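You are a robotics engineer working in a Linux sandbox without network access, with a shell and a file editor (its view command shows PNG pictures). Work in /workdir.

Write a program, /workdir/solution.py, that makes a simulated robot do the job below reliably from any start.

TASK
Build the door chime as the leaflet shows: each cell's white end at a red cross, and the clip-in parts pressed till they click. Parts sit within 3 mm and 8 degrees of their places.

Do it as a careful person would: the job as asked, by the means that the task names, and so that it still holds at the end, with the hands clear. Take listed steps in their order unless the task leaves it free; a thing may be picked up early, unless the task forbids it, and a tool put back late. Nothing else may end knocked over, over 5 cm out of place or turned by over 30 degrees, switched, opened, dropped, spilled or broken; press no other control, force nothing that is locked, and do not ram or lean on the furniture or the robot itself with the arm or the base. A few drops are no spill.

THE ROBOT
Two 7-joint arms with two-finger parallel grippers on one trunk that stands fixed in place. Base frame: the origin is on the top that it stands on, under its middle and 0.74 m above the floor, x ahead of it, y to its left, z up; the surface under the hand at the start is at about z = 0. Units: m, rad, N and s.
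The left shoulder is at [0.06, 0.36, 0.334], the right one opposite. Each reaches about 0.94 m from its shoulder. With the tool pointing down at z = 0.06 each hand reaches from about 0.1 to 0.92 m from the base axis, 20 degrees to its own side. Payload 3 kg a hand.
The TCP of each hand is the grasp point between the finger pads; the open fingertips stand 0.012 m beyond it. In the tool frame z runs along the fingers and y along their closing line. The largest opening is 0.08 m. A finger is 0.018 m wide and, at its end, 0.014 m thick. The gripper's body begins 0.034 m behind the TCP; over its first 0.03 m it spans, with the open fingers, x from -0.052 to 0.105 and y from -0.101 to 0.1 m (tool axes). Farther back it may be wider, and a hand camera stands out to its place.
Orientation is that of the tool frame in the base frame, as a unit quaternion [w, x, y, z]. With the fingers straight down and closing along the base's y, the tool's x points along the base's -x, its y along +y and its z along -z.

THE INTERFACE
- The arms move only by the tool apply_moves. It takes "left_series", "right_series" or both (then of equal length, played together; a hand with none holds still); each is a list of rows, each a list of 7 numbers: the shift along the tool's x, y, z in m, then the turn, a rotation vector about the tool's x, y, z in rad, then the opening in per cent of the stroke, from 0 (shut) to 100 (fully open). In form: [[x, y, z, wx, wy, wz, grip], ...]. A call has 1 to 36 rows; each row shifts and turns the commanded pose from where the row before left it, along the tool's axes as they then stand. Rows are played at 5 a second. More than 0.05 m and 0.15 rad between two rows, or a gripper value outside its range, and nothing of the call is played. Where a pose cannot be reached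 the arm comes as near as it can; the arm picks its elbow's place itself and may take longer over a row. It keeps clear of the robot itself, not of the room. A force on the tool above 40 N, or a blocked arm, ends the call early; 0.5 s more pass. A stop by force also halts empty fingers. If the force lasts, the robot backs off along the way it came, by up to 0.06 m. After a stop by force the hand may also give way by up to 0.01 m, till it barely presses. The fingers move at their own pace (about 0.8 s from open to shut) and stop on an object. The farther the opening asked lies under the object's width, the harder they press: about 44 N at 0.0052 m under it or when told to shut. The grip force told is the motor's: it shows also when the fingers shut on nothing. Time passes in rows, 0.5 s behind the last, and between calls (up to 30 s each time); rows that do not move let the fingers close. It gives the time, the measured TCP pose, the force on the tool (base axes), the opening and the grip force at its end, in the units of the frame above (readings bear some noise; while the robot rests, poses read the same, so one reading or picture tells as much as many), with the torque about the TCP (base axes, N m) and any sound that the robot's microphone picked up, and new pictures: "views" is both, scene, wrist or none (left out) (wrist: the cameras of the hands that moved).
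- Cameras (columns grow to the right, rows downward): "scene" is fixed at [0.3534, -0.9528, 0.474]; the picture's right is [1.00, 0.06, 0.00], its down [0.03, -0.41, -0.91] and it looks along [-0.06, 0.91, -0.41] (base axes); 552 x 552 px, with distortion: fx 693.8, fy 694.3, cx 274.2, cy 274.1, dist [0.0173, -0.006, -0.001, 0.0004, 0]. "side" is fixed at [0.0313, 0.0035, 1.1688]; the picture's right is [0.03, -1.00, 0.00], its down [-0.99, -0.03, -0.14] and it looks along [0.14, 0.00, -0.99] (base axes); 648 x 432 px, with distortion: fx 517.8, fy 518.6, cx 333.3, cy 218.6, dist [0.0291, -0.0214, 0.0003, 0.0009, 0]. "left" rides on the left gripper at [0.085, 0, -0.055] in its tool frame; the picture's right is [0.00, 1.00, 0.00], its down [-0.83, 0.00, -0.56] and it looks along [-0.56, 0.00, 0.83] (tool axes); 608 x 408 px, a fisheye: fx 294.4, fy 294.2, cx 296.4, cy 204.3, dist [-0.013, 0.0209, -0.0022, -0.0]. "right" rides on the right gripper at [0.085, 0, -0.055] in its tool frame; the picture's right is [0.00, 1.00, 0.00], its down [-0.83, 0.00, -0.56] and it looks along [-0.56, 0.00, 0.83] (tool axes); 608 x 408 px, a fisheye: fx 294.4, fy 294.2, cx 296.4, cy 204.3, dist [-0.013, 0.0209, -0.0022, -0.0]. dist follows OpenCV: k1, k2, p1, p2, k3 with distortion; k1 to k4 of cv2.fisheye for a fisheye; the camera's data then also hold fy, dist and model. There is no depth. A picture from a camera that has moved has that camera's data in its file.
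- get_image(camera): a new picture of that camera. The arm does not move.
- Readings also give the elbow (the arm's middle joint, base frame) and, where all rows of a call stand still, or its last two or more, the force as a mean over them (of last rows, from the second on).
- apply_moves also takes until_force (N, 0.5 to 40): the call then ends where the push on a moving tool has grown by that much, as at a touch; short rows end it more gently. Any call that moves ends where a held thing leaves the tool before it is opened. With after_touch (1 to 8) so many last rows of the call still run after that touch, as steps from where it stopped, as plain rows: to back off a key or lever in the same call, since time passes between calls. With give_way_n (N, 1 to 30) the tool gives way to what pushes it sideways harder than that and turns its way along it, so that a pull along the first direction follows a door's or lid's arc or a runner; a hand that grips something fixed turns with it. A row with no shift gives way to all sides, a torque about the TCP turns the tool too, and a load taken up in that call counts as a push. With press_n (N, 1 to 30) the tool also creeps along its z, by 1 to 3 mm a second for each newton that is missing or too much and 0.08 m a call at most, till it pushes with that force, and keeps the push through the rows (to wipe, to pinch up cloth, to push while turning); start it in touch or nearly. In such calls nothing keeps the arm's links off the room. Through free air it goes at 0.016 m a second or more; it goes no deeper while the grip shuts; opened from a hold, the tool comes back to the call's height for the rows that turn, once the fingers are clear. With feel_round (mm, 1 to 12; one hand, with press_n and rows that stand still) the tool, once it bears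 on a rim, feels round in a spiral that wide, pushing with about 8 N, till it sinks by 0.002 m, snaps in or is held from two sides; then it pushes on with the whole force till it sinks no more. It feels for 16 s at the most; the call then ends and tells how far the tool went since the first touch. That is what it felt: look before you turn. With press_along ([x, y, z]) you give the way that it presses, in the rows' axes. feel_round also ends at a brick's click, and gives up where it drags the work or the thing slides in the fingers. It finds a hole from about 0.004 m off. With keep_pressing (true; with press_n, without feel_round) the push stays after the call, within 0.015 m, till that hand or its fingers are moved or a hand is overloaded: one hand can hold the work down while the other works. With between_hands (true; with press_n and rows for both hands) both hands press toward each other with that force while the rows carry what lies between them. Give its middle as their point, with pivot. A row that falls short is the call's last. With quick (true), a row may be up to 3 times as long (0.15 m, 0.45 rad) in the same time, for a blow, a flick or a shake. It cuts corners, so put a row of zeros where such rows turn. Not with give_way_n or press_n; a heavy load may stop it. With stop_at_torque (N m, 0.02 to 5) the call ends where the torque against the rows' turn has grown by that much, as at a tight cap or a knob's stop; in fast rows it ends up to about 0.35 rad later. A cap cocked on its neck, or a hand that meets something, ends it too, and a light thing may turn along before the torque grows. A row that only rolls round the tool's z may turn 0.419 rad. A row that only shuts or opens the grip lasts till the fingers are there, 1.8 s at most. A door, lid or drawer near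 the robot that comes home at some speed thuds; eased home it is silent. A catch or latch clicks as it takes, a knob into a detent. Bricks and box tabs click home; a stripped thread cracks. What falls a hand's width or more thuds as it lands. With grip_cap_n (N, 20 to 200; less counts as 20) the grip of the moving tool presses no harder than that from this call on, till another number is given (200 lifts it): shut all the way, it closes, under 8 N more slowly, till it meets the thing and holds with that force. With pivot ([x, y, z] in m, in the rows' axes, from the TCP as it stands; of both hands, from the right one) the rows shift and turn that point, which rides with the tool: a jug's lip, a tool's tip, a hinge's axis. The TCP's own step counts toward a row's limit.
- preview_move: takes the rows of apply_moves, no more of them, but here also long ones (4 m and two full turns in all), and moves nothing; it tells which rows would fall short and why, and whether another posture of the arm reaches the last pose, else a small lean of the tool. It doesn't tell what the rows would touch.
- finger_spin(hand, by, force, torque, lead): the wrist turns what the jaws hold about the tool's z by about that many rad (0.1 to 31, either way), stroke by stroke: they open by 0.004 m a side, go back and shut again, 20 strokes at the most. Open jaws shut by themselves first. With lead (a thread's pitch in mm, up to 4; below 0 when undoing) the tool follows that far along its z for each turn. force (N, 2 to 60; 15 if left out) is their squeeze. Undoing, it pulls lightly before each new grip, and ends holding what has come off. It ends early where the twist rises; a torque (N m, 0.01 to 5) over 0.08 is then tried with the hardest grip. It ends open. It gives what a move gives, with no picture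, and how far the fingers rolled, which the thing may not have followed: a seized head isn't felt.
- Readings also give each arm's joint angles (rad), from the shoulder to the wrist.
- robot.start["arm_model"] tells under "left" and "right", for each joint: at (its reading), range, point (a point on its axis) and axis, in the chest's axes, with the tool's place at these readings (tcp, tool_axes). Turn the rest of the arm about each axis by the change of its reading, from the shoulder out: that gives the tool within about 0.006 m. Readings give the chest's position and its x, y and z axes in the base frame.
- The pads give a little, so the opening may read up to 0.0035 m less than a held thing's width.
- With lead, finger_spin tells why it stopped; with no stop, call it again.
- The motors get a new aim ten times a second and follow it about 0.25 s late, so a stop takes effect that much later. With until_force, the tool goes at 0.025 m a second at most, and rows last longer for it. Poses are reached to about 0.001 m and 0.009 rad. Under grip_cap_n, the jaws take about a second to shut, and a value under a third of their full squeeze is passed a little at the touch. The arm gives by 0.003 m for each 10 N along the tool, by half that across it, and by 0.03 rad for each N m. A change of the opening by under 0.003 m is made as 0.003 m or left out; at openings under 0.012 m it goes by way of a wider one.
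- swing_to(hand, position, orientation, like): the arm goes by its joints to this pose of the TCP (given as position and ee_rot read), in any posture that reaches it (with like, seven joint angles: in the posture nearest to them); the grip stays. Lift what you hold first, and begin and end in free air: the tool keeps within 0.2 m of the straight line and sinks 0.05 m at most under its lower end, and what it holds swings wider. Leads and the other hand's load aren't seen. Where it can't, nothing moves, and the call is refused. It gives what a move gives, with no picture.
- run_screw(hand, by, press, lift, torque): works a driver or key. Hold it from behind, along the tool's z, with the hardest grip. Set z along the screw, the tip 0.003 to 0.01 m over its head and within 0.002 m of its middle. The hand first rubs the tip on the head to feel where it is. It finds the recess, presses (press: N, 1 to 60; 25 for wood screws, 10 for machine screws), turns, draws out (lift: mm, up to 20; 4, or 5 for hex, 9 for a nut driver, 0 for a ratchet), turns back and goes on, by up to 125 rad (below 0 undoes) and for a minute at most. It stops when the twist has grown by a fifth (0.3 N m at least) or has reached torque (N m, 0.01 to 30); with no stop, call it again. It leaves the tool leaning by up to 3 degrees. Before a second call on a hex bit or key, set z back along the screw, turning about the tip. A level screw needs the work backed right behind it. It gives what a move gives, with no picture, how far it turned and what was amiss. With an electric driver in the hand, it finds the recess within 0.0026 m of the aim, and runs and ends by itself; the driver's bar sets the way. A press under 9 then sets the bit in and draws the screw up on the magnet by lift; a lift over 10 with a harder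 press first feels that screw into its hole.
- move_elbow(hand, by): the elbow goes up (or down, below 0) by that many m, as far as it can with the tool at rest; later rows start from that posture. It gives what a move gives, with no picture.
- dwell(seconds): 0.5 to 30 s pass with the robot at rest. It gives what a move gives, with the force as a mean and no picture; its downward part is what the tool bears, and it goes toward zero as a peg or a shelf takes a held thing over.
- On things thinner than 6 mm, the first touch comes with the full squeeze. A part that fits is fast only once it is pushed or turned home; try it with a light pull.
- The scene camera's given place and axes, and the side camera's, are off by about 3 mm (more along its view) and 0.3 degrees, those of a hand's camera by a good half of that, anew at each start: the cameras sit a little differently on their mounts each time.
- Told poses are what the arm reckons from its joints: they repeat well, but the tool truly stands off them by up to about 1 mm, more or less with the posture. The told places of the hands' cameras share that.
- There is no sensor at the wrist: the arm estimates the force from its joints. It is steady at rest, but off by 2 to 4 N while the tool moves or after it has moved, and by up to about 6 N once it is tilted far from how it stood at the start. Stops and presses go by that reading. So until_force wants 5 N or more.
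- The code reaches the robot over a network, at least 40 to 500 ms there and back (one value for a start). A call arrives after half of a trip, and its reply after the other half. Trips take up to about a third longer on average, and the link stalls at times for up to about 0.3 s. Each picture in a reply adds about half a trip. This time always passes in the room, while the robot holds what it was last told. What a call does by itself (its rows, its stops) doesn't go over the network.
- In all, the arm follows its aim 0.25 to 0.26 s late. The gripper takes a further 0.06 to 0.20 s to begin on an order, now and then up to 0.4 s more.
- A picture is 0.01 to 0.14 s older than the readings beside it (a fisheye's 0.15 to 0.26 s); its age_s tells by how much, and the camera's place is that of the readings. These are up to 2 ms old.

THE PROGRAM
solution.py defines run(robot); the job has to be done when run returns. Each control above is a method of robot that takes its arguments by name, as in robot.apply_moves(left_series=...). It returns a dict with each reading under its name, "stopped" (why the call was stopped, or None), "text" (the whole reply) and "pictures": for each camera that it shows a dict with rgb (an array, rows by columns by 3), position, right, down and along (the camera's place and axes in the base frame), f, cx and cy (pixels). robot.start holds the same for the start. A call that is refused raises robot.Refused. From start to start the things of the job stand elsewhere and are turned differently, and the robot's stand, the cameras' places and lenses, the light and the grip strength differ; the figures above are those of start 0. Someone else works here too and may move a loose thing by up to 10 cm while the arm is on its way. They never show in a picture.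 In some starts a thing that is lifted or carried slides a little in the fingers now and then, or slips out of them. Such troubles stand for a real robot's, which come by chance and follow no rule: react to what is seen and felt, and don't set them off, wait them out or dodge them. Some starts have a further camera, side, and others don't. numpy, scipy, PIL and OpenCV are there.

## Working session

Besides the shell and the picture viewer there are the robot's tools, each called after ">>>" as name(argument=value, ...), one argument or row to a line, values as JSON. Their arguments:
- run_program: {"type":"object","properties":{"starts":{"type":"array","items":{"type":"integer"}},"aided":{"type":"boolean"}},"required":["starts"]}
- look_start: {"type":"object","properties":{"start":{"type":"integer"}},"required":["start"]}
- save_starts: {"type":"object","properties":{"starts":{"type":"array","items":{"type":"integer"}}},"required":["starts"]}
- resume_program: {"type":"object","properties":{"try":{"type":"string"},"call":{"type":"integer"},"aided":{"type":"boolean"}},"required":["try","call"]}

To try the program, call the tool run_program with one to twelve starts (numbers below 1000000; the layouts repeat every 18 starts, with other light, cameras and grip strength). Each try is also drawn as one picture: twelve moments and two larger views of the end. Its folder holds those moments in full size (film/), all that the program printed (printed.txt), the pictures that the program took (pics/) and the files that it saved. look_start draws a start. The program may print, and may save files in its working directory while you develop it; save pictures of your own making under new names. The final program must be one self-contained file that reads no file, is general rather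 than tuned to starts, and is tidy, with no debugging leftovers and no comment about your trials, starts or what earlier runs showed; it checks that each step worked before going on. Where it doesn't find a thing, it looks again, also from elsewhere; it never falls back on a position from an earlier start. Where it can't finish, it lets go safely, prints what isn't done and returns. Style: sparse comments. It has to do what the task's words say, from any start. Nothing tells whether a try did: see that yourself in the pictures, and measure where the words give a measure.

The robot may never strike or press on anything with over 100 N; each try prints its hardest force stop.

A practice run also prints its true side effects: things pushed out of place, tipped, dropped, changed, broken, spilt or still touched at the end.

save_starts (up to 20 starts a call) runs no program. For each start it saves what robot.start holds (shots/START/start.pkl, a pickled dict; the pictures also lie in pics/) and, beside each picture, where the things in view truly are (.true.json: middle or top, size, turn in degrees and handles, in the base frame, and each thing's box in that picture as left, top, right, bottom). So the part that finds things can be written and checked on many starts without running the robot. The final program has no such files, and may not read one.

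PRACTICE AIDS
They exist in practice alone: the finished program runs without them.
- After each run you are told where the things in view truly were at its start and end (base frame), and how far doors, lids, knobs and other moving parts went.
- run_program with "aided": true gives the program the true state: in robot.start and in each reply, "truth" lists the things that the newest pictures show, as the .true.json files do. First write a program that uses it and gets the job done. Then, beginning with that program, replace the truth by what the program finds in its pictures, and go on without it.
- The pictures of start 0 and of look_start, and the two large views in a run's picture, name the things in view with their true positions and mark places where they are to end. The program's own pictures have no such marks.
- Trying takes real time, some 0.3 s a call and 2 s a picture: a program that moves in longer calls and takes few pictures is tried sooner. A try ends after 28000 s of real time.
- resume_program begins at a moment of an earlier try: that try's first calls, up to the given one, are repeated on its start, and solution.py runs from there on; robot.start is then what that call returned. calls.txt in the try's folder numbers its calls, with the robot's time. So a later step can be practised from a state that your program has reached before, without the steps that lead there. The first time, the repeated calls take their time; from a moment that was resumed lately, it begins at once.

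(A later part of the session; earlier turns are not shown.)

```bash
cd /workdir && cat src/c_wfind.py src/c_xchart.py src/d_arm.py src/e_room.py
```

```text
# ---------------------------------------------------------------- finding things

ON_TABLE = (8 * MM, 8 * MM, 0.7 * MM, 0.003, 0.003, 0.2)
ASKEW = (8 * MM, 8 * MM, 6 * MM, 0.3, 0.3, 0.3)


def blobs(view, kind, expected):
    """How far off, and where, a view has patches of a part's paint that are not expected there."""
    accounted = cv2.dilate(np.isin(expected, (UNKNOWN, kind.paint)).astype(np.uint8), np.ones((5, 5), np.uint8))
    mask = cv2.morphologyEx(((view.paints == kind.paint) & (accounted == 0)).astype(np.uint8), cv2.MORPH_OPEN, np.ones((3, 3), np.uint8))
    _, _, stats, centres = cv2.connectedComponentsWithStats(mask)
    places = []
    for area, ray in zip(stats[1:, cv2.CC_STAT_AREA], view.rays(centres[1:])):
        distance = (view.pose[2, 3] - 0.015) / max(-ray[2], 1e-3)
        faces = 4 * kind.body.prod() / kind.body
        if distance < 0.65 and 0.25 * faces.min() < area * (distance / view.focal[0]) ** 2 < 2.5 * faces.sum():
            places.append((distance, view.pose[:3, 3] + ray * distance))
    return places


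class Patch:
    """A square of a view around a place, against which poses of a part are scored."""
    SIZE = 64

    def __init__(self, view, kind, place, others):
        self.view, self.kind = view, kind
        sight = place - view.pose[:3, 3]
        across = unit(np.cross(sight, view.pose[:3, 1]))
        self.steps = np.array([across, np.cross(unit(sight), across)]) * (2.6 * kind.shape.radius + 0.016) / self.SIZE
        self.rays = unit(sight + (np.indices((self.SIZE, self.SIZE)).reshape(2, -1).T - self.SIZE / 2) @ self.steps)
        self.behind = view.render(self.rays, others)
        pixels = view.project(view.pose[:3, 3] + self.rays)
        colours = view.sample(pixels)
        self.seen = view.covers(pixels) & (self.behind[1] != UNKNOWN)
        cost = paint_costs(colours)[np.arange(len(colours)), self.behind[1]]
        plain = self.seen & (cost < 0.12)
        light = np.median(colours[plain].sum(1) / self.behind[2][plain].sum(1)) if plain.sum() > 200 else 1.0
        self.tones = tone(colours / np.clip(light, 0.6, 1.3))
        self.background = np.minimum(cost, 0.4)

    def gains(self, colour):
        """For each pixel, how much better that colour explains it than what lies behind the part."""
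        return self.seen * (self.background - np.minimum(np.linalg.norm(self.tones - tone(colour), axis=-1), 0.45) + 0.1)

    def gain(self, pose):
        """The summed gain of the part in that pose, and the area that it covers (square m)."""
        _, _, colour, met = self.view.render_over(self.rays, self.kind.shape, pose, self.behind)
        return np.array([self.gains(colour)[met].sum(), self.seen[met].sum()]) * np.sum(self.steps[0] ** 2)

    def slide(self, poses):
        """Shifts each pose level to where it explains the most; returns the gains and the shifted poses."""
        shape, origin, size = self.kind.shape, self.view.pose[:3, 3], self.SIZE
        paints, rises = np.repeat(np.unique(shape.paint), 3), np.tile([0, 0.5, 1], len(np.unique(shape.paint)))
        spectra = np.fft.rfft2(self.gains(shaded(paints, rises)[:, None]).reshape(-1, size, size))
        shifts = (np.indices((size, size)).reshape(2, -1).T + size // 2) % size - size // 2
        found = []
        for pose in poses:
            depth, face = shape.cast(apply(inverse(pose), origin), self.rays @ pose[:3, :3])
            rise = np.round(2 * np.clip(shape.planes[face, :3] @ pose[2, :3], 0, 1)) / 2
            masks = np.isfinite(depth) & (shape.paint[face] == paints[:, None]) & (rise == rises[:, None])
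            gains = np.fft.irfft2((spectra * np.fft.rfft2(masks.reshape(-1, size, size)).conj()).sum(0)).ravel()
            best = np.argmax(np.where(np.linalg.norm(shifts, axis=1) < size / 4, gains, -np.inf))
            sight = apply(pose, self.kind.centre) - origin
            moved = sight + shifts[best] @ self.steps
            found.append((gains[best], shifted(pose, moved * sight[2] / moved[2] - sight)))
        return found


class Sighting:
    """A fitted pose of a part. worth: colour evidence; quality: share of edges found; lead: its lead over other poses."""

    def __init__(self, kind, pose, patches, others, sigma, reaches=(5, 3, 2)):
        self.kind, self.sigma = kind, sigma
        self.pose, self.quality = fit([patch.view for patch in patches], kind.shape, pose, others, sigma, reaches)
        gain, area = sum(patch.gain(self.pose) for patch in patches)
        self.match, self.worth, self.lead = gain / max(area, 1e-9), gain * (1 + self.quality), 1.0

    def good(self):
        return self.quality > 0.5 and self.match > (0.05 if self.quality > 0.7 else 0.12)


def turn_between(kind, first, second):
    """The least turn between two poses of a part, leaving out what its symmetry hides."""
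    if kind is CELL:
        return np.arccos(np.clip(first[:3, 0] @ second[:3, 0], -1, 1))
    if kind in (STRAP, SHORT_BAR, LONG_BAR):
        return np.arccos(np.clip(np.abs(np.sum(first[:3, :3] * second[:3, :3], 0)).min(), 0, 1))
    return min(gap(first @ twin, second)[1] for twin in kind.twins)


def identify(views, kind, place, others, floor=0.0, sigma=ON_TABLE, rests=None):
    """Tries every way in which the part can lie at that place; the last view leads."""
    patches = [Patch(view, kind, place, others) for view in views]
    guesses = []
    for up in rests or kind.rests:
        found = patches[-1].slide([kind.resting(up, yaw, place, floor) for yaw in np.arange(0, 360, 10) * DEG])
        gains = np.array([gain for gain, _ in found])
        guesses += [found[peak] for peak in np.flatnonzero((gains >= np.roll(gains, 1)) & (gains > np.roll(gains, -1)))]
    guesses.sort(key=lambda guess: -guess[0])
    sightings = []
    for gain, pose in guesses:
        if len(sightings) < 8 and gain > 0.6 * guesses[0][0] and all(turn_between(kind, pose, s.pose) > 0.3 for s in sightings):
            sightings.append(Sighting(kind, pose, patches, others, sigma))
    if not sightings:
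        return None
    best = max(sightings, key=lambda sighting: sighting.worth)
    rivals = [sighting.worth for sighting in sightings if turn_between(kind, sighting.pose, best.pose) > 0.5]
    best.lead = 1 - max(rivals, default=0) / max(best.worth, 1e-9)
    return best


# ---------------------------------------------------------------- the table from above

# The mix of red, green and blue in which a bar's top edge stands out from wood.
GLINTS = {SHORT_BAR: (-0.47, 0, 1), LONG_BAR: (0.5, 0.5, -1.8)}


def gather(views, images, points, scene=()):
    """What each view's image has at a grid of points, and whether the view shows them."""
    values, shown = [], []
    for view, image in zip(views, images):
        near = np.linalg.norm(points - view.pose[:3, 3], axis=-1) < 0.72
        pixels = np.full(near.shape + (2,), -9, np.float32)
        pixels[near] = view.project(points[near])
        values.append(cv2.remap(image.astype(np.float32), pixels, None, cv2.INTER_LINEAR))
        shown.append(cv2.remap(view.expected(list(scene)), pixels, None, cv2.INTER_NEAREST) != UNKNOWN)
    return np.array(values), np.array(shown)


def averaged(values, shown):
    return (np.sum(values * shown, 0) / np.maximum(shown.sum(0), 1)).astype(np.float32)


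def bare(views, points, scene=()):
    """Whether some view sees the table's wood at the points, and whether any view shows them."""
    wood, shown = gather(views, [view.wood for view in views], points, scene)
    return np.any((wood > 0.5) & shown, 0), shown.any(0)


class Chart:
    """A square in the x-y plane of a pose, in cells of that size."""

    def __init__(self, pose, half, cell):
        self.pose, self.cell, self.middle = pose, cell, round(half / cell)
        cells = np.indices(2 * [2 * self.middle + 1]).transpose(1, 2, 0)
        self.offsets, self.points = (cells - self.middle) * cell, self.places(cells)

    def places(self, cells, yaw=0.0):
        return apply(self.pose, (cells - self.middle) * self.cell @ yawed(yaw).T[:2])

    def morph(self, mask, operation, width):
        disc = cv2.getStructuringElement(cv2.MORPH_ELLIPSE, 2 * [round(width / self.cell / 2) * 2 + 1])
        return cv2.morphologyEx(mask.astype(np.uint8), operation, disc) > 0

    def over(self, values, x, y):
        """For each cell, the mean over a rectangle (mm) beside it."""
        spans = np.array([x, y]) * MM / self.cell
        size = np.round(np.ptp(spans, axis=1) / 2 - 0.01).astype(int) * 2 + 1
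        return np.roll(cv2.blur(values, size[::-1].tolist()), -np.round(spans.mean(1)).astype(int), (0, 1))

    def search(self, layers, score, yaws):
        """The best score of a pattern in the layers, and the pose at which it gets it."""
        found = []
        for yaw in np.radians(yaws):
            turn = cv2.getRotationMatrix2D((self.middle, self.middle), -yaw / DEG, 1)
            scores = score(*(cv2.warpAffine(layer.astype(np.float32), turn, layer.shape) for layer in layers))
            cell = np.array(np.unravel_index(scores.argmax(), scores.shape))
            found.append((scores.max(), frame(self.places(cell, yaw), self.pose[:3, :3] @ yawed(yaw))))
        return max(found, key=lambda option: option[0])


def table_chart(height=0.0):
    return Chart(frame((0.35, 0, height)), 0.9, 2 * MM)


def find_plate(views):
    """Finds the mat's green border, then the plate on it; its pockets tell which way round it lies."""
    chart = table_chart()

    def border(mat):
        return sum(chart.over(mat, about(140), about(6, 99 * side)) + chart.over(mat, about(10, 131 * side), about(105)) for side in (1, -1))
    green = averaged(*gather(views, [view.paints == MAT for view in views], chart.points))
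    score, pose = chart.search([green], border, np.arange(0, 180, 3))
    views = sorted(views, key=lambda view: np.linalg.norm(view.pose[:3, 3] - pose[:3, 3]))[:4]
    fits = [fit(views, PLATE, pose @ frame(PLATE_TOP * EZ, yawed(turn)), [], (0.01, 0.01, 1e-4, 1e-3, 1e-3, 0.05)) for turn in (0, np.pi)]
    pose, quality = max(fits, key=lambda option: option[1])
    return pose if score > 1.4 and quality > 0.35 else None


def find_leaflet(views):
    """Finds the leaflet's foot: a wide patch without wood that is pale along its front."""
    chart = table_chart()
    wood, _ = bare(views, chart.points)
    pale = averaged(*gather(views, [view.paints == WHITE for view in views], chart.points))

    def foot(wood, pale):
        sides = sum(chart.over(wood, about(9, 219 * side), (1, 30)) - chart.over(wood, about(9, 201 * side), (1, 30)) for side in (1, -1))
        return chart.over(pale - wood, about(209), (1, 15)) + chart.over(wood, about(209), (-15, -1)) + sides / 4
    score, pose = chart.search([wood, pale], foot, np.arange(-120, -60))
    return pose if score > 1.5 else None


def find_clutter(chart, strange):
    """A box around each patch of strange cells, somewhat higher than it is wide."""
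    boxes = []
    count, labels = cv2.connectedComponents(chart.morph(strange, cv2.MORPH_OPEN, 0.016).astype(np.uint8))
    for label in range(1, count):
        middle, size, angle = cv2.minAreaRect(chart.points[labels == label][:, :2].astype(np.float32))
        half = np.array(size) / 2 + 4 * MM
        boxes.append(Boxes.around([((*-half, 0), (*half, min(3 * half.min(), 0.15)))], frame((*middle, 0), yawed(angle * DEG))))
    return boxes


def find_bar(views, kind, chart, yaws, scene, allowed=True):
    """Finds the top edge of a bar in the chart's plane; also tells how much of its length shows."""
    glints, shown = gather(views, [view.image @ GLINTS[kind] for view in views], chart.points, scene)
    flank = 3 + 3 * chart.cell / MM

    def edge(glint, known):
        beside = np.maximum(*(chart.over(glint, about(0.5), about(1, flank * side)) for side in (1, -1)))
        ridge = np.tanh(np.maximum(chart.over(glint, about(0.5), about(1)) - beside, 0) / 20) - 0.25
        return chart.over(ridge * (chart.over(known, about(1), about(flank + 1)) > 0.99), about(kind.body[0] / MM), about(0.5)) / 0.75
    score, pose = chart.search([averaged(glints, shown), shown.any(0) & allowed], edge, yaws)
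    return pose @ frame(-2 * kind.centre), score


# ---------------------------------------------------------------- the arms' kinematics

LINKS = [frame((length, -np.sin(twist) * offset, np.cos(twist) * offset), rot(twist * EX)) for length, offset, twist in zip(
    (0, 0, 0, 0.0825, -0.0825, 0, 0.088), (0.334, 0, 0.316, 0, 0.384, 0, 0), np.array([0, -1, 1, 1, -1, 1, 1]) * np.pi / 2)]
FLANGE = frame((0, 0, 0.207), rot(np.pi * EZ))
ZERO = np.array([0, 0, 0, 0, 0, np.pi, 0])
DOWN = np.diag([-1.0, 1.0, -1.0])


def spun(angles):
    """Turns about z, as poses."""
    poses = np.zeros(np.shape(angles) + (4, 4)) + np.eye(4)
    poses[..., 0, 0] = poses[..., 1, 1] = np.cos(angles)
    poses[..., 1, 0], poses[..., 0, 1] = np.sin(angles), -np.sin(angles)
    return poses


class Chain:
    """One arm's joints. Angles are those of the link table; readings() gives them as the robot counts them."""

    def __init__(self, side, model):
        mirror = 1 if side == "right" else -1
        self.base = frame((0.06, -0.36 * mirror, 0))
        self.signs = np.array([mirror, 1, mirror, -1, mirror, -1, mirror])
        self.low, self.high = np.sort(self.angles(np.transpose(model["range"])), 0)

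    def angles(self, readings):
        return ZERO + self.signs * np.asarray(readings)

    def readings(self, angles):
        return ((angles - ZERO) * self.signs).tolist()

    def links(self, angles):
        """The poses of the seven links and of the tool."""
        pose, poses, turns = self.base, [], spun(angles)
        for joint, link in enumerate(LINKS):
            pose = pose @ link @ turns[..., joint, :, :]
            poses.append(pose)
        return np.stack(poses + [pose @ FLANGE], -3)

    def slack(self, angles):
        return np.minimum(angles - self.low, self.high - angles).min(-1)

    def postures(self, tool, count=72):
        """All postures that reach a pose of the tool, sampled over the last joint."""
        q7 = np.tile(np.linspace(self.low[6], self.high[6], count), 2)
        wrist = inverse(self.base) @ tool @ inverse(FLANGE) @ spun(-q7) @ inverse(LINKS[6])
        back = np.einsum("nij,ni->nj", wrist[:, :3, :3], LINKS[0][:3, 3] - wrist[:, :3, 3])
        upper, fore = np.hypot(0.316, 0.0825), np.hypot(0.384, 0.0825)
        with np.errstate(invalid="ignore"):
            inner = np.arccos((upper ** 2 + fore ** 2 - np.sum(back ** 2, 1)) / (2 * upper * fore))
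            q4 = inner - np.pi - np.arctan2(0.0825, 0.316) - np.arctan2(0.0825, 0.384)
            forearm = LINKS[2] @ LINKS[3] @ spun(q4) @ LINKS[4]
            shoulder = -np.einsum("nij,ni->nj", forearm[:, :3, :3], forearm[:, :3, 3])
            q6 = np.arctan2(back[:, 0], back[:, 1]) + np.repeat([1, -1], count) * np.arccos(shoulder[:, 2] / np.hypot(*back.T[:2]))
        q6 = (q6 - self.low[5]) % (2 * np.pi) + self.low[5]
        seen = np.einsum("nij,nj->ni", (LINKS[5] @ spun(q6))[:, :3, :3], back) * shoulder[:, :1]
        q5 = -np.arctan2(seen[:, 1], seen[:, 0])
        rest = LINKS[3] @ spun(q4) @ LINKS[4] @ spun(q5) @ LINKS[5] @ spun(q6)
        axes = wrist[:, :3, :3] @ rest[:, :3, :3].transpose(0, 2, 1)
        angles = np.vstack([np.c_[np.arctan2(way * axes[:, 1, 2], way * axes[:, 0, 2]), way * np.arccos(np.clip(axes[:, 2, 2], -1, 1)),
                                  np.arctan2(way * axes[:, 2, 1], -way * axes[:, 2, 0]), q4, q5, q6, q7] for way in (1, -1)])
        return angles[self.slack(angles) > 0]

    def follow(self, angles, tool):
        """The nearest postures that reach a pose close by."""
        for _ in range(3):
            poses = self.links(angles)
            here, axes = poses[:, 7], poses[:, :7, :3, 2]
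            slopes = np.concatenate([np.cross(axes, here[:, None, :3, 3] - poses[:, :7, :3, 3]), axes], 2)
            miss = np.c_[tool[:3, 3] - here[:, :3, 3], 0.5 * np.cross(here[:, :3, :3], tool[None, :3, :3], axis=1).sum(2)]
            pull = np.linalg.solve(slopes.transpose(0, 2, 1) @ slopes + 1e-4 * np.eye(6), miss[..., None])
            angles = angles + (slopes @ pull)[..., 0]
        return angles


# ---------------------------------------------------------------- keeping clear of things

class Boxes:
    """Oriented boxes: their centres, their axes (as rows) and their half sizes."""

    def __init__(self, centres, axes, halves):
        self.centres, self.axes, self.halves = centres, axes, halves

    @staticmethod
    def around(bounds, pose=np.eye(4), margin=0.0):
        bounds = np.array(bounds, float).reshape(-1, 2, 3)
        return Boxes(apply(pose, bounds.mean(1)), np.tile(pose[:3, :3].T, (len(bounds), 1, 1)), np.ptp(bounds, axis=1) / 2 + margin)

    def __add__(self, other):
        return Boxes(np.r_[self.centres, other.centres], np.r_[self.axes, other.axes], np.r_[self.halves, other.halves])

    def __getitem__(self, which):
        return Boxes(self.centres[which], self.axes[which], self.halves[which])

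    def carried(self, poses):
        """The boxes at each of the poses, one set after the other."""
        turns = poses[:, :3, :3].transpose(0, 2, 1)
        return Boxes((self.centres @ turns + poses[:, None, :3, 3]).reshape(-1, 3),
                     (self.axes @ turns[:, None]).reshape(-1, 3, 3), np.tile(self.halves, (len(poses), 1)))

    def distances(self, points):
        local = points @ self.axes.reshape(-1, 3).T - np.einsum("mij,mj->mi", self.axes, self.centres).ravel()
        return np.linalg.norm(np.maximum(np.abs(local).reshape(len(points), -1, 3) - self.halves, 0), axis=-1)

    def lowest(self, up=EZ):
        return self.centres @ up - np.sum(np.abs(self.axes @ up) * self.halves, 1)

    def gaps(self, other):
        """For each box, a lower bound on its distance from the other boxes, up to 4 cm."""
        gaps = np.full(len(self.centres), 0.04)
        near = other.distances(self.centres) - np.linalg.norm(self.halves, axis=1)[:, None] < 0.04
        mine, theirs = np.nonzero(near)
        a, b = self[mine], other[theirs]
        axes = np.concatenate([a.axes, b.axes, unit(np.cross(a.axes[:, :, None], b.axes[:, None]) + 1e-6).reshape(-1, 9, 3)], 1)
        reach = sum(np.abs(axes @ boxes.axes.transpose(0, 2, 1)) @ boxes.halves[..., None] for boxes in (a, b))
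        np.minimum.at(gaps, mine, (np.abs(axes @ (b.centres - a.centres)[..., None]) - reach).max(1)[:, 0])
        return gaps


@functools.lru_cache(64)
def hand_boxes(opening):
    half = opening / 2 / MM
    bounds = [((-30, -104, -105), (30, 104, -34)), ((-52, -18, -82), (0, 18, -44)),
              ((0, -20, -88), (75, 20, -55)), ((70, -22, -85), (99, 22, -49))]
    for side in (1, -1):
        for width, inner, outer, back, tip in ((9, 0, 14.2, 4, 12.3), (9.5, 0, 17, -3, 4), (11, 0, 22, -13, -3), (12, 3, 29, -34, -13)):
            bounds.append(((-width, side * (half + inner), back), (width, side * (half + outer), tip)))
    return Boxes.around(np.array(bounds) * MM)


# The arm as spheres: link (from the shoulder out), place on that link, radius.
SPHERES = np.array([
    (0, 0, -80, 0, 62), (0, 0, -30, 0, 62), (0, 0, 0, -120, 62), (0, 0, 0, -170, 62),
    (1, 0, 0, 30, 62), (1, 0, 0, 80, 62), (1, 0, -120, 0, 62), (1, 0, -170, 0, 62),
    (2, 0, 0, -60, 55), (2, 0, 0, -100, 62), (2, 80, 60, 0, 57), (2, 80, 20, 0, 57),
    (3, 0, 0, 20, 57), (3, 0, 0, 60, 57), (3, -80, 95, 0, 62), (3, -80, 60, 0, 57),
    (4, 0, 0, -220, 62), (4, 0, 50, -180, 52), (4, 0, 80, -130, 38), (4, 0, 88, -70, 38), (4, 0, 35, 0, 58), (4, 0, 75, 0, 58),
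    (5, 0, 0, 0, 60), (5, 85, 30, 0, 52), (5, 85, -10, 0, 52), (6, 0, 0, 75, 48), (6, 42, 42, 80, 28), (6, 42, -42, 80, 28)])
SPHERE_LINKS, RADII = SPHERES[:, 0], SPHERES[:, 4] * MM


def column(place, radius, height):
    spoke = Boxes.around([((-radius, -0.414 * radius, 0), (radius, 0.414 * radius, height))])
    return spoke.carried(np.array([frame(place, yawed(yaw)) for yaw in np.radians([0, 45, 90, 135])]))


TRUNK = Boxes.around([((-0.15, -0.028, 0.084), (0.066, 0.028, 0.1)), ((-0.025, -0.025, 0), (0.025, 0.025, 1.2))]
                     + [((-0.1, y - 0.095, 0), (0.075, y + 0.095, 0.06)) for y in (0.36, -0.36)])
TRUNK = sum([column((0.06, y, 0), *size) for y in (0.36, -0.36) for size in ((0.078, 0.06), (0.066, 0.14))], TRUNK + column((0, 0, 0), 0.047, 0.07))


def spheres(links):
    links = links[:, SPHERE_LINKS]
    return np.einsum("nsij,sj->nsi", links[..., :3, :3], SPHERES[:, 1:4] * MM) + links[..., :3, 3]


class Room:
    """What one arm has to keep clear of: small things in detail and in bulk, large things, and the other arm."""

    def __init__(self, chain, detail, bulk, large, other_links):
        self.chain, self.other = chain, spheres(other_links[None])[0]
        large = large + TRUNK + hand_boxes(0.08)[:4].carried(other_links[None, 7])
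        large = Boxes(large.centres, large.axes, large.halves + 5 * MM)
        self.detail, self.bulk = detail + large, bulk + large

    def tool_gaps(self, tools, boxes):
        boxes = boxes.carried(tools)
        return np.minimum(boxes.gaps(self.detail), boxes.lowest()).reshape(len(tools), -1).min(1)

    def arm_gaps(self, angles, hand):
        """The room that the arm's links have, less a margin, for each posture."""
        links = self.chain.links(angles)
        centres, count = spheres(links), len(angles)
        outer, inner = SPHERE_LINKS >= 2, SPHERE_LINKS <= 1
        moving = centres[:, outer]
        things = np.minimum(self.bulk.distances(moving.reshape(-1, 3)).min(1).reshape(count, -1), moving[..., 2]) - RADII[outer]
        other = np.linalg.norm(centres[:, 4:, None] - self.other, axis=-1) - RADII[4:, None] - RADII - 0.02
        own = np.linalg.norm(centres[:, -10:, None] - centres[:, None, inner], axis=-1) - RADII[-10:, None] - RADII[inner]
        around = np.concatenate([centres[:, inner], np.broadcast_to(self.other, centres.shape)], 1)
        local = (around - links[:, None, 7, :3, 3]) @ links[:, 7, :3, :3]
        tool = hand.distances(local.reshape(-1, 3)).min(1).reshape(count, -1) - np.r_[RADII[inner], RADII + 0.02]
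        return np.min([gaps.reshape(count, -1).min(1) for gaps in (things, other, own, tool)], 0) - 0.008
```

```bash
cd /workdir && cat src/f_move.py src/g_grips.py src/h_bench.py
```

```text
# ---------------------------------------------------------------- moving an arm

SLACK = 0.07
HOME = np.array([0, -0.45, 0, -2.35, 0, 1.9, 0])


class Trouble(Exception):
    """A step did not go as planned."""


def line(start, end, step=0.015, turn=0.07, extra_roll=0.0, bulge=(0, 0, 0), ease=False):
    """Poses from start (left out) to end; the roll about the tool's z may go the long way round."""
    *_, z, w = Rotation.from_matrix(start[:3, :3].T @ end[:3, :3]).as_quat(canonical=True)
    roll = 2 * np.arctan2(z, w) + extra_roll
    lean = Rotation.from_matrix(start[:3, :3].T @ end[:3, :3] @ rot(-roll * EZ)).as_rotvec()
    shift = end[:3, 3] - start[:3, 3]
    length = max((np.linalg.norm(shift) + 4 * np.linalg.norm(bulge)) / step, np.hypot(np.linalg.norm(lean), roll) / turn)
    count = int(length * (1.6 if ease else 1)) + 1
    shares = np.arange(1, count + 1) / count
    if ease:
        shares = (1 - np.cos(np.pi * shares)) / 2
    poses = np.tile(np.eye(4), (count, 1, 1))
    poses[:, :3, :3] = start[:3, :3] @ rot(np.outer(shares, lean)) @ rot(np.outer(shares, roll * EZ))
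    poses[:, :3, 3] = start[:3, 3] + np.outer(shares, shift) + np.outer(4 * shares * (1 - shares), bulge)
    return poses


def trace(room, starts, poses, hand):
    """Follows the poses from each posture, as the robot's controller does; tells how many poses each one gets through."""
    chain, angles, path = room.chain, starts, []
    for pose in poses:
        angles = chain.follow(angles, pose)
        path.append(angles)
    path = np.stack(path, 1)
    slack = np.minimum(SLACK, chain.slack(starts) - 0.01)[:, None]
    least = np.minimum(0, room.arm_gaps(starts, hand) - MM)[:, None].repeat(len(poses), 1)
    fine = (chain.slack(path) > slack) & (np.abs(np.diff(path, axis=1, prepend=starts[:, None])).max(2) < 0.3) & (path[..., 3] < -0.7)
    fine = np.logical_and.accumulate(fine, 1)
    if fine.any():
        fine[fine] = room.arm_gaps(path[fine], hand) > least[fine]
    return path, np.logical_and.accumulate(fine, 1).sum(1)


def entries(room, goal, rise, hand, near=HOME):
    """Postures above the goal, by at least the rise, from which the arm can go straight down to it."""
    chain = room.chain
    angles = chain.postures(goal)
    angles = angles[chain.slack(angles) > SLACK + 0.05]
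    if len(angles):
        gaps = room.arm_gaps(angles, hand)
        costs = (np.abs(angles - near) + np.abs(angles - HOME) * [1, 0, 2, 0, 1, 0, 0.3]).sum(1)
        costs -= 8 * np.minimum(chain.slack(angles), 0.3) + 80 * np.minimum(gaps, 0.04)
        angles = angles[gaps > 0.004][np.argsort(costs[gaps > 0.004])[:48:3]]
    if not len(angles):
        return []
    poses = line(goal, shifted(goal, (rise + 0.09) * EZ))
    poses = poses[:np.argmin(np.r_[room.tool_gaps(poses, hand) > 0, False])]
    needed = max(np.sum(poses[:, 2, 3] < goal[2, 3] + rise), 1)
    if len(poses) < max(needed, 1):
        return []
    path, counts = trace(room, angles, poses, hand)
    return [postures[count - 1] for postures, count in zip(path, counts) if count >= needed]


def joint_route(room, start, goals, hand, load, random):
    """Postures to swing through, found by growing trees from both ends."""
    chain = room.chain
    tightest = room.tool_gaps(chain.links(np.array([start, goals[0]]))[:, 7], load).min()
    margin = min(0.03, 0.8 * tightest, tightest - 2 * MM)
    least = min(0, room.arm_gaps(start[None], hand)[0] - 2 * MM)

    def free(first, second):
        path = np.linspace(first, second, int(np.abs(second - first).max() / 0.05) + 2)
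        return room.arm_gaps(path, hand).min() > least and room.tool_gaps(chain.links(path)[:, 7], load).min() > margin

    for goal in goals[:4]:
        if free(start, goal):
            return [goal]
    trees = [[[start]], [[goal] for goal in goals[:4]]]
    for attempt in range(600):
        side = attempt % 2
        branch = trees[side][int(random.random() ** 2 * len(trees[side]))]
        aim = np.where(random.random(7) < 0.5, HOME, trees[1 - side][0][0]) + random.normal(0, 0.4, 7)
        via = np.clip(branch[-1] + random.uniform(0, 0.7, 7) * (aim - branch[-1]), chain.low + 0.2, chain.high - 0.2)
        if not free(branch[-1], via):
            continue
        trees[side].append(branch + [via])
        for other in sorted(trees[1 - side], key=lambda other: np.abs(other[-1] - via).max())[:2]:
            if free(via, other[-1]):
                route = branch + [via] + other[::-1]
                return (route[::-1] if side else route)[1:]
    return None


class Arm:
    """One arm: its readings, its camera, and moves that keep clear of a room."""

    def __init__(self, robot, side):
        self.robot, self.side = robot, side
        self.chain = Chain(side, robot.start["arm_model"][side])
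        self.mount = CAMERA
        self.parking = np.array([0.9 if side == "left" else -0.9, -0.45, 0, -2.2, 0, 1.75, 0])
        self.opening, self.held = 0.08, None
        self.random = np.random.default_rng(0)
        self.take(robot.start)

    def take(self, reply):
        def reading(name):
            return np.array(reply[f"{self.side}_{name}"], float)
        self.pose = frame(reading("position"), Rotation.from_quat(np.roll(reading("ee_rot"), -1)).as_matrix())
        self.angles, self.width = self.chain.angles(reading("joint angles")), float(reading("width"))
        return reply

    def parked(self):
        return gap(self.pose, self.chain.links(self.parking)[7])[0] < 0.03

    def strain(self, places):
        return np.abs(np.linalg.norm(places[..., :2] - self.chain.base[:2, 3], axis=-1) - 0.43)

    def boxes(self):
        """The hand, and the hand with what it holds."""
        hand = hand_boxes(max(self.width, self.opening))
        return hand, hand + Boxes.around(self.held.kind.shape.bounds, self.held.in_hand) if self.held else hand

    def play(self, poses, look=False, **options):
        """Takes the tool through the poses, and stops where the robot stops it; look: with a picture at the end."""
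        rows, last = [], self.pose
        for pose in list(poses) + look * [poses[-1]]:
            rows.append([*step_between(np.eye(4), inverse(last) @ pose).round(6).tolist(), float(np.clip(self.opening / 0.08, 0, 1)) * 100])
            last = pose
        for first in range(0, len(rows), 36):
            views = "wrist" if look and first + 36 >= len(rows) else "none"
            try:
                reply = self.take(self.robot.apply_moves(**{f"{self.side}_series": rows[first:first + 36]}, views=views, **options))
            except self.robot.Refused as refusal:
                raise Trouble(f"the {self.side} arm cannot make that move: {refusal}") from None
            if reply["stopped"]:
                break
        return reply

    def glide(self, poses, look=False, **options):
        reply = self.play(poses, look, **options)
        if reply["stopped"]:
            raise Trouble(f"the {self.side} arm stopped: {reply['stopped']}")
        return self.view(reply) if look else None

    def view(self, reply):
        return View(reply["pictures"][self.side], self.width, self.mount)

    def rise(self, height, opening=None, look=False):
        """Goes straight up, after the fingers have gone to that opening."""
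        poses = list(line(self.pose, shifted(self.pose, height * EZ), 0.03, ease=True))
        if opening is not None:
            self.opening, poses = opening, [self.pose] + poses
        return self.glide(poses, look)

    def draw_back(self):
        """Goes up and then toward the shoulder, away from whatever stands at the back of the table."""
        high = shifted(self.pose, max(0.36 - self.pose[2, 3], 0) * EZ)
        inward = (self.chain.base[:3, 3] - high[:3, 3]) * [1, 1, 0]
        back = shifted(high, inward * np.clip((0.46 - high[0, 3]) / inward[0], 0, 1))
        self.glide([*line(self.pose, high, 0.03), *line(high, back, 0.04)])

    def swing(self, angles, stride=0.9):
        for posture in np.linspace(self.angles, angles, int(np.abs(angles - self.angles).max() / stride) + 2)[1:]:
            tool = self.chain.links(posture)[7]
            try:
                reply = self.take(self.robot.swing_to(
                    hand=self.side, position=tool[:3, 3].tolist(), like=self.chain.readings(posture),
                    orientation=np.roll(Rotation.from_matrix(tool[:3, :3]).as_quat(), 1).tolist()))
            except self.robot.Refused:
                return stride > 0.3 and self.swing(angles, stride / 2)
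            if reply["stopped"]:
                raise Trouble(f"the {self.side} arm stopped: {reply['stopped']}")
        return True

    def straight_way(self, room, hover, goal):
        """Poses that lead to the hover without a change of posture, and leave the way down to the goal open."""
        hand, load = self.boxes()
        margin = min(0.015, 0.8 * room.tool_gaps(np.array([self.pose, hover]), load).min())
        outward = unit(((self.pose[:3, 3] + hover[:3, 3]) / 2 - self.chain.base[:3, 3]) * [1, 1, 0])
        for bulge in (0 * EZ, 0.04 * EZ, 0.1 * EZ + 0.04 * outward, 0.05 * EZ + 0.12 * outward):
            for extra_roll in (0, 2 * np.pi, -2 * np.pi):
                poses = line(self.pose, hover, 0.045, 0.14, extra_roll, bulge, ease=True)
                if len(poses) > 68 or room.tool_gaps(poses, load).min() <= margin:
                    continue
                whole = np.concatenate([poses, line(hover, goal)])
                if trace(room, self.angles[None], whole, hand)[1][0] == len(whole):
                    return poses
        return None

    def headroom(self, room, height):
        """How much of that height the tool can go straight up."""
        hand, load = self.boxes()
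        upward = line(self.pose, shifted(self.pose, height * EZ))
        clear = room.tool_gaps(upward, load) > min(0, room.tool_gaps(self.pose[None], load)[0] - MM)
        return height * min(trace(room, self.angles[None], upward, hand)[1][0], np.argmin(np.r_[clear, False])) / len(upward)

    def swing_clear(self, room, goals):
        """Lifts the tool and swings to one of the postures; where the robot refuses that, it goes by way of a higher one."""
        for level in (0.19, 0.3, 0.4):
            height = self.headroom(room, np.clip(level - self.pose[2, 3], 0, 0.15))
            if height > 0.02:
                self.rise(height)
            route = joint_route(room, self.angles, goals, *self.boxes(), self.random) if goals else None
            if route and all(self.swing(posture) for posture in route):
                return
        raise Trouble(f"no way for the {self.side} arm")

    def travel(self, room, goal, rise=0.0):
        """Goes to a pose the rise above the goal, in a posture from which the goal can be reached; gives the view there."""
        hover = shifted(goal, rise * EZ)
        for _ in range(4):
            way = self.straight_way(room, hover, goal)
            if way is None:
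                self.swing_clear(room, entries(room, goal, rise, self.boxes()[0], self.angles))
                continue
            view = self.glide(way[::-2][::-1], look=True, quick=True)
            if np.dot(gap(self.pose, hover), (1, 0.2)) < 0.012:
                return view
        raise Trouble(f"no way for the {self.side} arm")

    def lower(self, goal, force=7.0, slowly=0.0):
        """Goes over the goal and down to it, the last stretch slowly, unless it meets something; tells whether it heard a click."""
        height = self.pose[2, 3] - goal[2, 3]
        over, low = (shifted(goal, min(rest, height) * EZ) for rest in (max(height - 0.01, slowly), slowly))
        stretches = [(self.pose, over, 0.005), (over, low, 0.005), (low, goal, 0.0017)]
        poses = [pose for start, end, step in stretches if max(gap(start, end)) > 1e-5 for pose in line(start, end, step, 0.03)]
        return bool(self.play(poses or [goal], until_force=force).get("heard"))


# ---------------------------------------------------------------- ways to hold a part

AXES = [sign * axis for axis in np.eye(3) for sign in (1, -1)]
PAD = np.stack(np.meshgrid(np.linspace(-8, 8, 7), 0, np.linspace(-4, 11.5, 11)), -1).reshape(-1, 3) * MM
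SKEWS = sorted(itertools.product((0, 20, -20, 35, -35, 52, -52), (0, 15, -15, 30, -30), (0, 9, -9, 18, -18)),
               key=lambda skew: np.abs(skew) @ (0.3, 1, 2.5))


class Grip:
    """A pose of the tool in a part's frame, the part's width there, and how far to open for it.

    shut: that pose once the pads have turned the part square to themselves."""

    def __init__(self, kind, pose, across, opening):
        self.pose, self.width, self.opening = pose, 2 * kind.body @ np.abs(across), min(opening, 0.08)
        squaring = Rotation.align_vectors([across], [pose[:3, 1]])[0].as_matrix()
        offset = squaring @ (pose[:3, 3] - kind.centre)
        self.shut = frame(kind.centre + offset - across * (offset @ across), squaring @ pose[:3, :3])


def up_axis(pose):
    return max(AXES, key=lambda axis: pose[2, :3] @ axis)


def tool_axes(closing, back):
    return np.c_[np.cross(back, closing), closing, -back]


def best_hold(kind, across, axes, ups, play):
    """The grip with these tool axes that has the most pad on the part and keeps the hand off the table under each up axis."""
    half, slant = kind.body @ np.abs(across), across @ axes[:, 1]
    width = 2 * half / slant + 0.018 * abs(across @ axes[:, 0]) + 0.008 * abs(across @ axes[:, 2])
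    steps = np.stack(np.meshgrid(np.arange(-14, 15, 1.5), 0, np.arange(-30, 5)), -1).reshape(-1, 3) * MM @ axes.T
    steps -= np.outer((steps + 0.008 * axes[:, 2]) @ across / slant, axes[:, 1])
    hand = hand_boxes(min(width + play, 0.08))
    for up in ups:
        steps = steps[(kind.centre + steps) @ up + hand.lowest(axes.T @ up).min() > (kind.shape.corners @ up).min() + 1.8 * MM]
    pads = steps[:, None] + PAD @ axes.T
    faces = np.array([pads + ((side * half - pads @ across) / slant)[..., None] * axes[:, 1] for side in (1, -1)])
    overlap = np.all(np.abs(faces) <= kind.body + 1e-6, (0, 3)).mean(1)
    own = Boxes.around(kind.shape.bounds)
    for index in np.argsort(4 * np.linalg.norm(steps, axis=1) - overlap):
        if overlap[index] < 0.2 or width > 0.074:
            break
        pose = frame(kind.centre + steps[index], axes)
        if hand_boxes(width + 6 * MM).carried(pose[None]).gaps(own).min() > 1.4 * MM:
            return Grip(kind, pose, across, width + play)
    return None


@functools.cache
def turning_grips(kind, up, new_up):
    """Grips that pick a part up with one axis up and put it down with another; the tool leans between the two."""
    up, new_up = np.array(up), np.array(new_up)
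    grips = [best_hold(kind, across, tool_axes(across, np.cos(lean) * up + np.sin(lean) * new_up), (up, new_up), 0.012)
             for lean in np.radians([35, 55, 45]) for across in AXES if abs(up @ new_up) + abs(across @ up) + abs(across @ new_up) < 0.5]
    return [grip for grip in grips if grip]


@functools.cache
def shifting_grips(kind, up, skew):
    """Grips that only move a part; skew: the tool's lean, and how far it is turned and tipped against the part's sides."""
    up, (lean, turn, tip) = np.array(up), np.radians(skew)
    grips = [best_hold(kind, across, rot(turn * up) @ rot(tip * np.cross(across, up)) @ rot(lean * across) @ tool_axes(across, up), (up,), 0.009)
             for across in AXES if abs(across @ up) < 0.5]
    return [grip for grip in grips if grip]


def table_grips(kind, up, new_up):
    if up @ new_up < 0.5:
        return turning_grips(kind, tuple(up), tuple(new_up))
    return (grip for skew in SKEWS for grip in shifting_grips(kind, tuple(up), skew))


@functools.cache
def turns_needed(kind, up, limit=2):
    """How many quarter turns stand a part up; 9 if there is no way."""
    if up[2] > 0.5:
        return 0
    if limit == 0 or kind.body @ np.abs(up) > 0.05:
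        return 9
    return min([1 + turns_needed(kind, tuple(axis), limit - 1) for axis in AXES if turning_grips(kind, up, tuple(axis))] + [9])


@functools.cache
def seat_grips(kind):
    """Grips from straight above for putting a part in. A bar is taken so that one end lies under the camera."""
    across, width = np.eye(3)[kind.seat_axis], 2 * kind.body[kind.seat_axis]
    asides = (0, 3 * MM, -3 * MM) if kind is MOUNT else (kind.body[0] - 0.075,) if kind in BARS else (0,)
    return [Grip(kind, frame(kind.seat_height * EZ, tool_axes(sign * across, EZ)) @ frame(aside * EX), sign * across, width + 0.012)
            for aside in asides for sign in (1, -1)]


# ---------------------------------------------------------------- what is where

class Part:
    """A loose part. checked: seen from close by; sigma: how its pose may vary; in_hand: its pose in the holding tool's frame."""

    def __init__(self, kind, pose, sigma=ON_TABLE):
        self.kind, self.pose, self.sigma = kind, pose, sigma
        self.checked, self.in_hand, self.setbacks = False, None, 0

    @property
    def centre(self):
        return apply(self.pose, self.kind.centre)

    def distance(self, place):
        return bulk_box(self.kind.shape, self.pose).distances(place[None]).min()


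def bulk_box(shape, pose, margin=0.0):
    return Boxes.around([(shape.corners.min(0), shape.corners.max(0))], pose, margin)


def leaflet_boxes(pose):
    """The leaflet's sloping front, its back, and the wall behind the table; before it is found, wherever these may be."""
    if pose is None:
        return Boxes.around([((0.42, -2, 0), (1.5, 2, 0.27)), ((0.69, -2, 0), (1.5, 2, 2))])
    slope = pose @ frame(axes=rot(np.arctan2(265, 145) * EX))
    return (Boxes.around([((-0.21, 0, -0.05), (0.21, 0.302, 0))], slope)
            + Boxes.around([((-0.21, 0.06, 0), (0.21, 0.195, 0.1)), ((-0.21, 0.1, 0), (0.21, 0.195, 0.17))], pose)
            + Boxes.around([((0.11, -2, 0), (0.5, 2, 2))], frame(apply(pose, (0, 0.0965, 0)))))


def holder_boxes(part):
    """The tray under a cell, or the rack under a bar."""
    if part.kind is CELL:
        return Boxes.around([((-0.045, -0.02, -TRAY_FLOOR), (0.045, 0.02, 0.006))], part.pose)
    return Boxes.around([((x - 0.009, -0.027, -RACK_FLOOR), (x + 0.009, 0.027, 0.007)) for x in (0.05, -0.05)], part.pose)


class Bench:
    """All that is known about the things on the table."""

    def __init__(self, robot):
        self.arms = [Arm(robot, side) for side in ("left", "right")]
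        self.plate = self.leaflet = self.free = self.last_aim = None
        self.last_seen = {}
        self.loose, self.seated, self.holders = [], [], []
        self.clutter = [Boxes.around([((0.1, -2, 0), (1.5, 2, 0.06))])]

    def built(self):
        return [] if self.plate is None else [(PLATE, self.plate)] + [(kind.shape, self.plate @ seat) for kind, seat in self.seated]

    def scene(self, without=None):
        """The (shape, pose) of each known thing."""
        things = self.built() + [(part.kind.shape, part.pose) for part in self.loose if part is not without]
        things += [(arm.held.kind.shape, arm.pose @ arm.held.in_hand) for arm in self.arms if arm.held and arm.held is not without]
        return things + ([] if self.leaflet is None else [(LEAFLET, self.leaflet)])

    def room(self, arm, without=None, parked=False):
        detail = bulk = sum(self.holders + self.clutter, Boxes.around([]))
        things = [(shape, pose, 0.0) for shape, pose in self.built()]
        things += [(part.kind.shape, part.pose, (1 if part.checked else 3) * MM) for part in self.loose if part is not without]
        for shape, pose, margin in things:
            detail, bulk = detail + Boxes.around(shape.bounds, pose, margin), bulk + bulk_box(shape, pose, margin)
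        other = self.other(arm)
        return Room(arm.chain, detail, bulk, leaflet_boxes(self.leaflet), other.chain.links(other.parking if parked else other.angles))

    def other(self, arm):
        return self.arms[1 - self.arms.index(arm)]

    def arms_for(self, place):
        """The arms, the one that works more easily at that place first."""
        return sorted(self.arms, key=lambda arm: arm.strain(place) + 0.08 * arm.parked())

    def spots(self, room, near):
        """Free places on the table at which to put a part down, the handiest first."""
        clearance = room.bulk.distances(self.free + 0.02 * EZ).min(1)
        strain = np.min([arm.strain(self.free) for arm in self.arms], 0)
        costs = 0.4 * np.linalg.norm(self.free - near, axis=1) + strain - 3 * np.minimum(clearance, 0.13)
        spots = []
        for index in np.argsort(costs):
            if clearance[index] > 0.06 and len(spots) < 6 and all(np.linalg.norm(self.free[index] - spot) > 0.12 for spot in spots):
                spots.append(self.free[index])
        return spots

    def missing(self):
        """The kinds of which fewer parts are known than the chime has."""
        known = [part.kind for part in self.loose + [arm.held for arm in self.arms if arm.held]] + [kind for kind, _ in self.seated]
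        return [kind for kind, count in KIT.items() if known.count(kind) < count]

    def clearances(self, places, parts=()):
        """How far places on the table are from the robot, the leaflet, the plate and those parts; 0 if out of reach."""
        boxes = TRUNK + leaflet_boxes(self.leaflet) + bulk_box(PLATE, self.plate)
        boxes = sum([bulk_box(part.kind.shape, part.pose) for part in parts], boxes)
        near = (np.linalg.norm(places - self.plate[:3, 3], axis=-1) < 0.8) & (places[..., 0] > 0.03)
        clearances = np.zeros(near.shape)
        for box in range(len(boxes.centres)):
            distances = boxes[[box]].distances(places[near] * [1, 1, 0] + 0.01 * EZ)[:, 0]
            clearances[near] = np.minimum(clearances[near], distances) if box else distances
        return clearances

    def chart_table(self, views):
        """Finds the parts, what holds them, the other things that stand about, and the free places."""
        self.clutter = []
        self.notice_bars(views)
        self.notice(views)
        self.holders = [holder_boxes(part) for part in self.loose if part.kind in (CELL, *BARS)]
        chart = table_chart()
        wood, shown = bare(views, chart.points, [(LEAFLET, self.leaflet)])
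        self.clutter = find_clutter(chart, shown & ~wood & (self.clearances(chart.points, self.loose) > 0.015))
        free = chart.morph(chart.morph(wood, cv2.MORPH_CLOSE, 0.024), cv2.MORPH_ERODE, 0.1)
        free &= (np.linalg.norm(chart.points - self.plate[:3, 3], axis=-1) < 0.62) & (chart.points[..., 0] > 0.1)
        self.free = chart.points[::10, ::10][free[::10, ::10]]

    def notice_bars(self, views):
        for kind in set(BARS) & set(self.missing()):
            chart = table_chart(RACK_FLOOR + 2 * kind.body[2])
            allowed = (self.clearances(chart.points) > 0.02) & (np.linalg.norm(chart.points - self.plate[:3, 3], axis=-1) < 0.65)
            pose, score = find_bar(views, kind, chart, np.arange(0, 180, 1.5), [(LEAFLET, self.leaflet)], allowed)
            if score > 0.35:
                self.loose.append(Part(kind, pose))

    def gone(self, view, part):
        points = apply(part.pose, part.kind.centre + part.kind.body * (np.indices((5, 5, 5)).reshape(3, -1).T - 2) / 3)
        sights, pixels = points - view.pose[:3, 3], view.project(points)
        depth, behind, _ = view.render(unit(sights), self.scene(part))
        seen = view.covers(pixels) & (behind != UNKNOWN) & (depth > np.linalg.norm(sights, axis=1))
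        columns, rows = np.round(pixels[seen]).astype(int).T
        return seen.mean() > 0.7 and np.linalg.norm(sights[0]) < 0.45 and np.mean(view.paints[rows, columns] == part.kind.paint) < 0.04

    def supports(self, kind, place):
        """The heights at which a part may lie there, each with how level it then lies."""
        foot = place[None] * [1, 1, 0]
        if bulk_box(PLATE, self.plate).distances(foot).min() == 0:
            return [(floor, ASKEW) for floor in (2 * MM, PLATE_TOP + 3 * MM, PLATE_TOP + 15 * MM, PLATE_TOP + 30 * MM)]
        in_tray = kind is CELL and (not self.holders or any(holder.distances(foot).min() == 0 for holder in self.holders))
        return [(TRAY_FLOOR * in_tray, ON_TABLE), (4 * MM, ASKEW)]

    def recognise(self, views, paint, place, without=None):
        """The sighting of a part of that paint which explains the views best, or None."""
        sightings = []
        for kind in [kind for kind in KIT if kind.paint == paint]:
            for floor, sigma in self.supports(kind, place):
                if not any(sighting.kind is kind and sighting.quality > 0.7 for sighting in sightings):
                    sight = place - views[-1].pose[:3, 3]
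                    sighting = identify(views, kind, place + sight * (floor + 0.015 - place[2]) / sight[2], self.scene(without), floor, sigma)
                    sightings += [sighting] if sighting and sighting.good() else []
        return max(sightings, key=lambda sighting: sighting.worth, default=None)

    def notice(self, views, anything=False):
        """Forgets the parts that the views show to be gone, and adds those that they show anew: the missing ones, or any."""
        def wanted():
            return [kind for kind in (KIT if anything else self.missing()) if kind not in BARS]
        self.loose = [part for part in self.loose if part.kind in BARS or not any(self.gone(view, part) for view in views)]
        hints, tried = [], []
        for view in views if wanted() else []:
            expected = view.expected(self.scene())
            hints += [(distance, place, kind.paint, view) for kind in wanted() for distance, place in blobs(view, kind, expected)]
        for distance, place, paint, view in sorted(hints, key=lambda hint: (hint[2] == GREY, hint[0])):
            taken = [TRUNK] + [bulk_box(part.kind.shape, part.pose, 7 * MM) for part in self.loose if paint in (part.kind.paint, GREY)]
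            taken += self.clutter if distance > 0.25 else []
            if (paint not in [kind.paint for kind in wanted()] or np.linalg.norm(place - self.plate[:3, 3]) > 0.7
                    or any(boxes.distances(place[None]).min() < 5 * MM for boxes in taken)
                    or any(seen is view and np.linalg.norm(place - other) < 0.01 for other, seen in tried)):
                continue
            tried.append((place, view))
            sighting = self.recognise([view], paint, place)
            if sighting:
                self.loose.append(Part(sighting.kind, sighting.pose, sighting.sigma))
```

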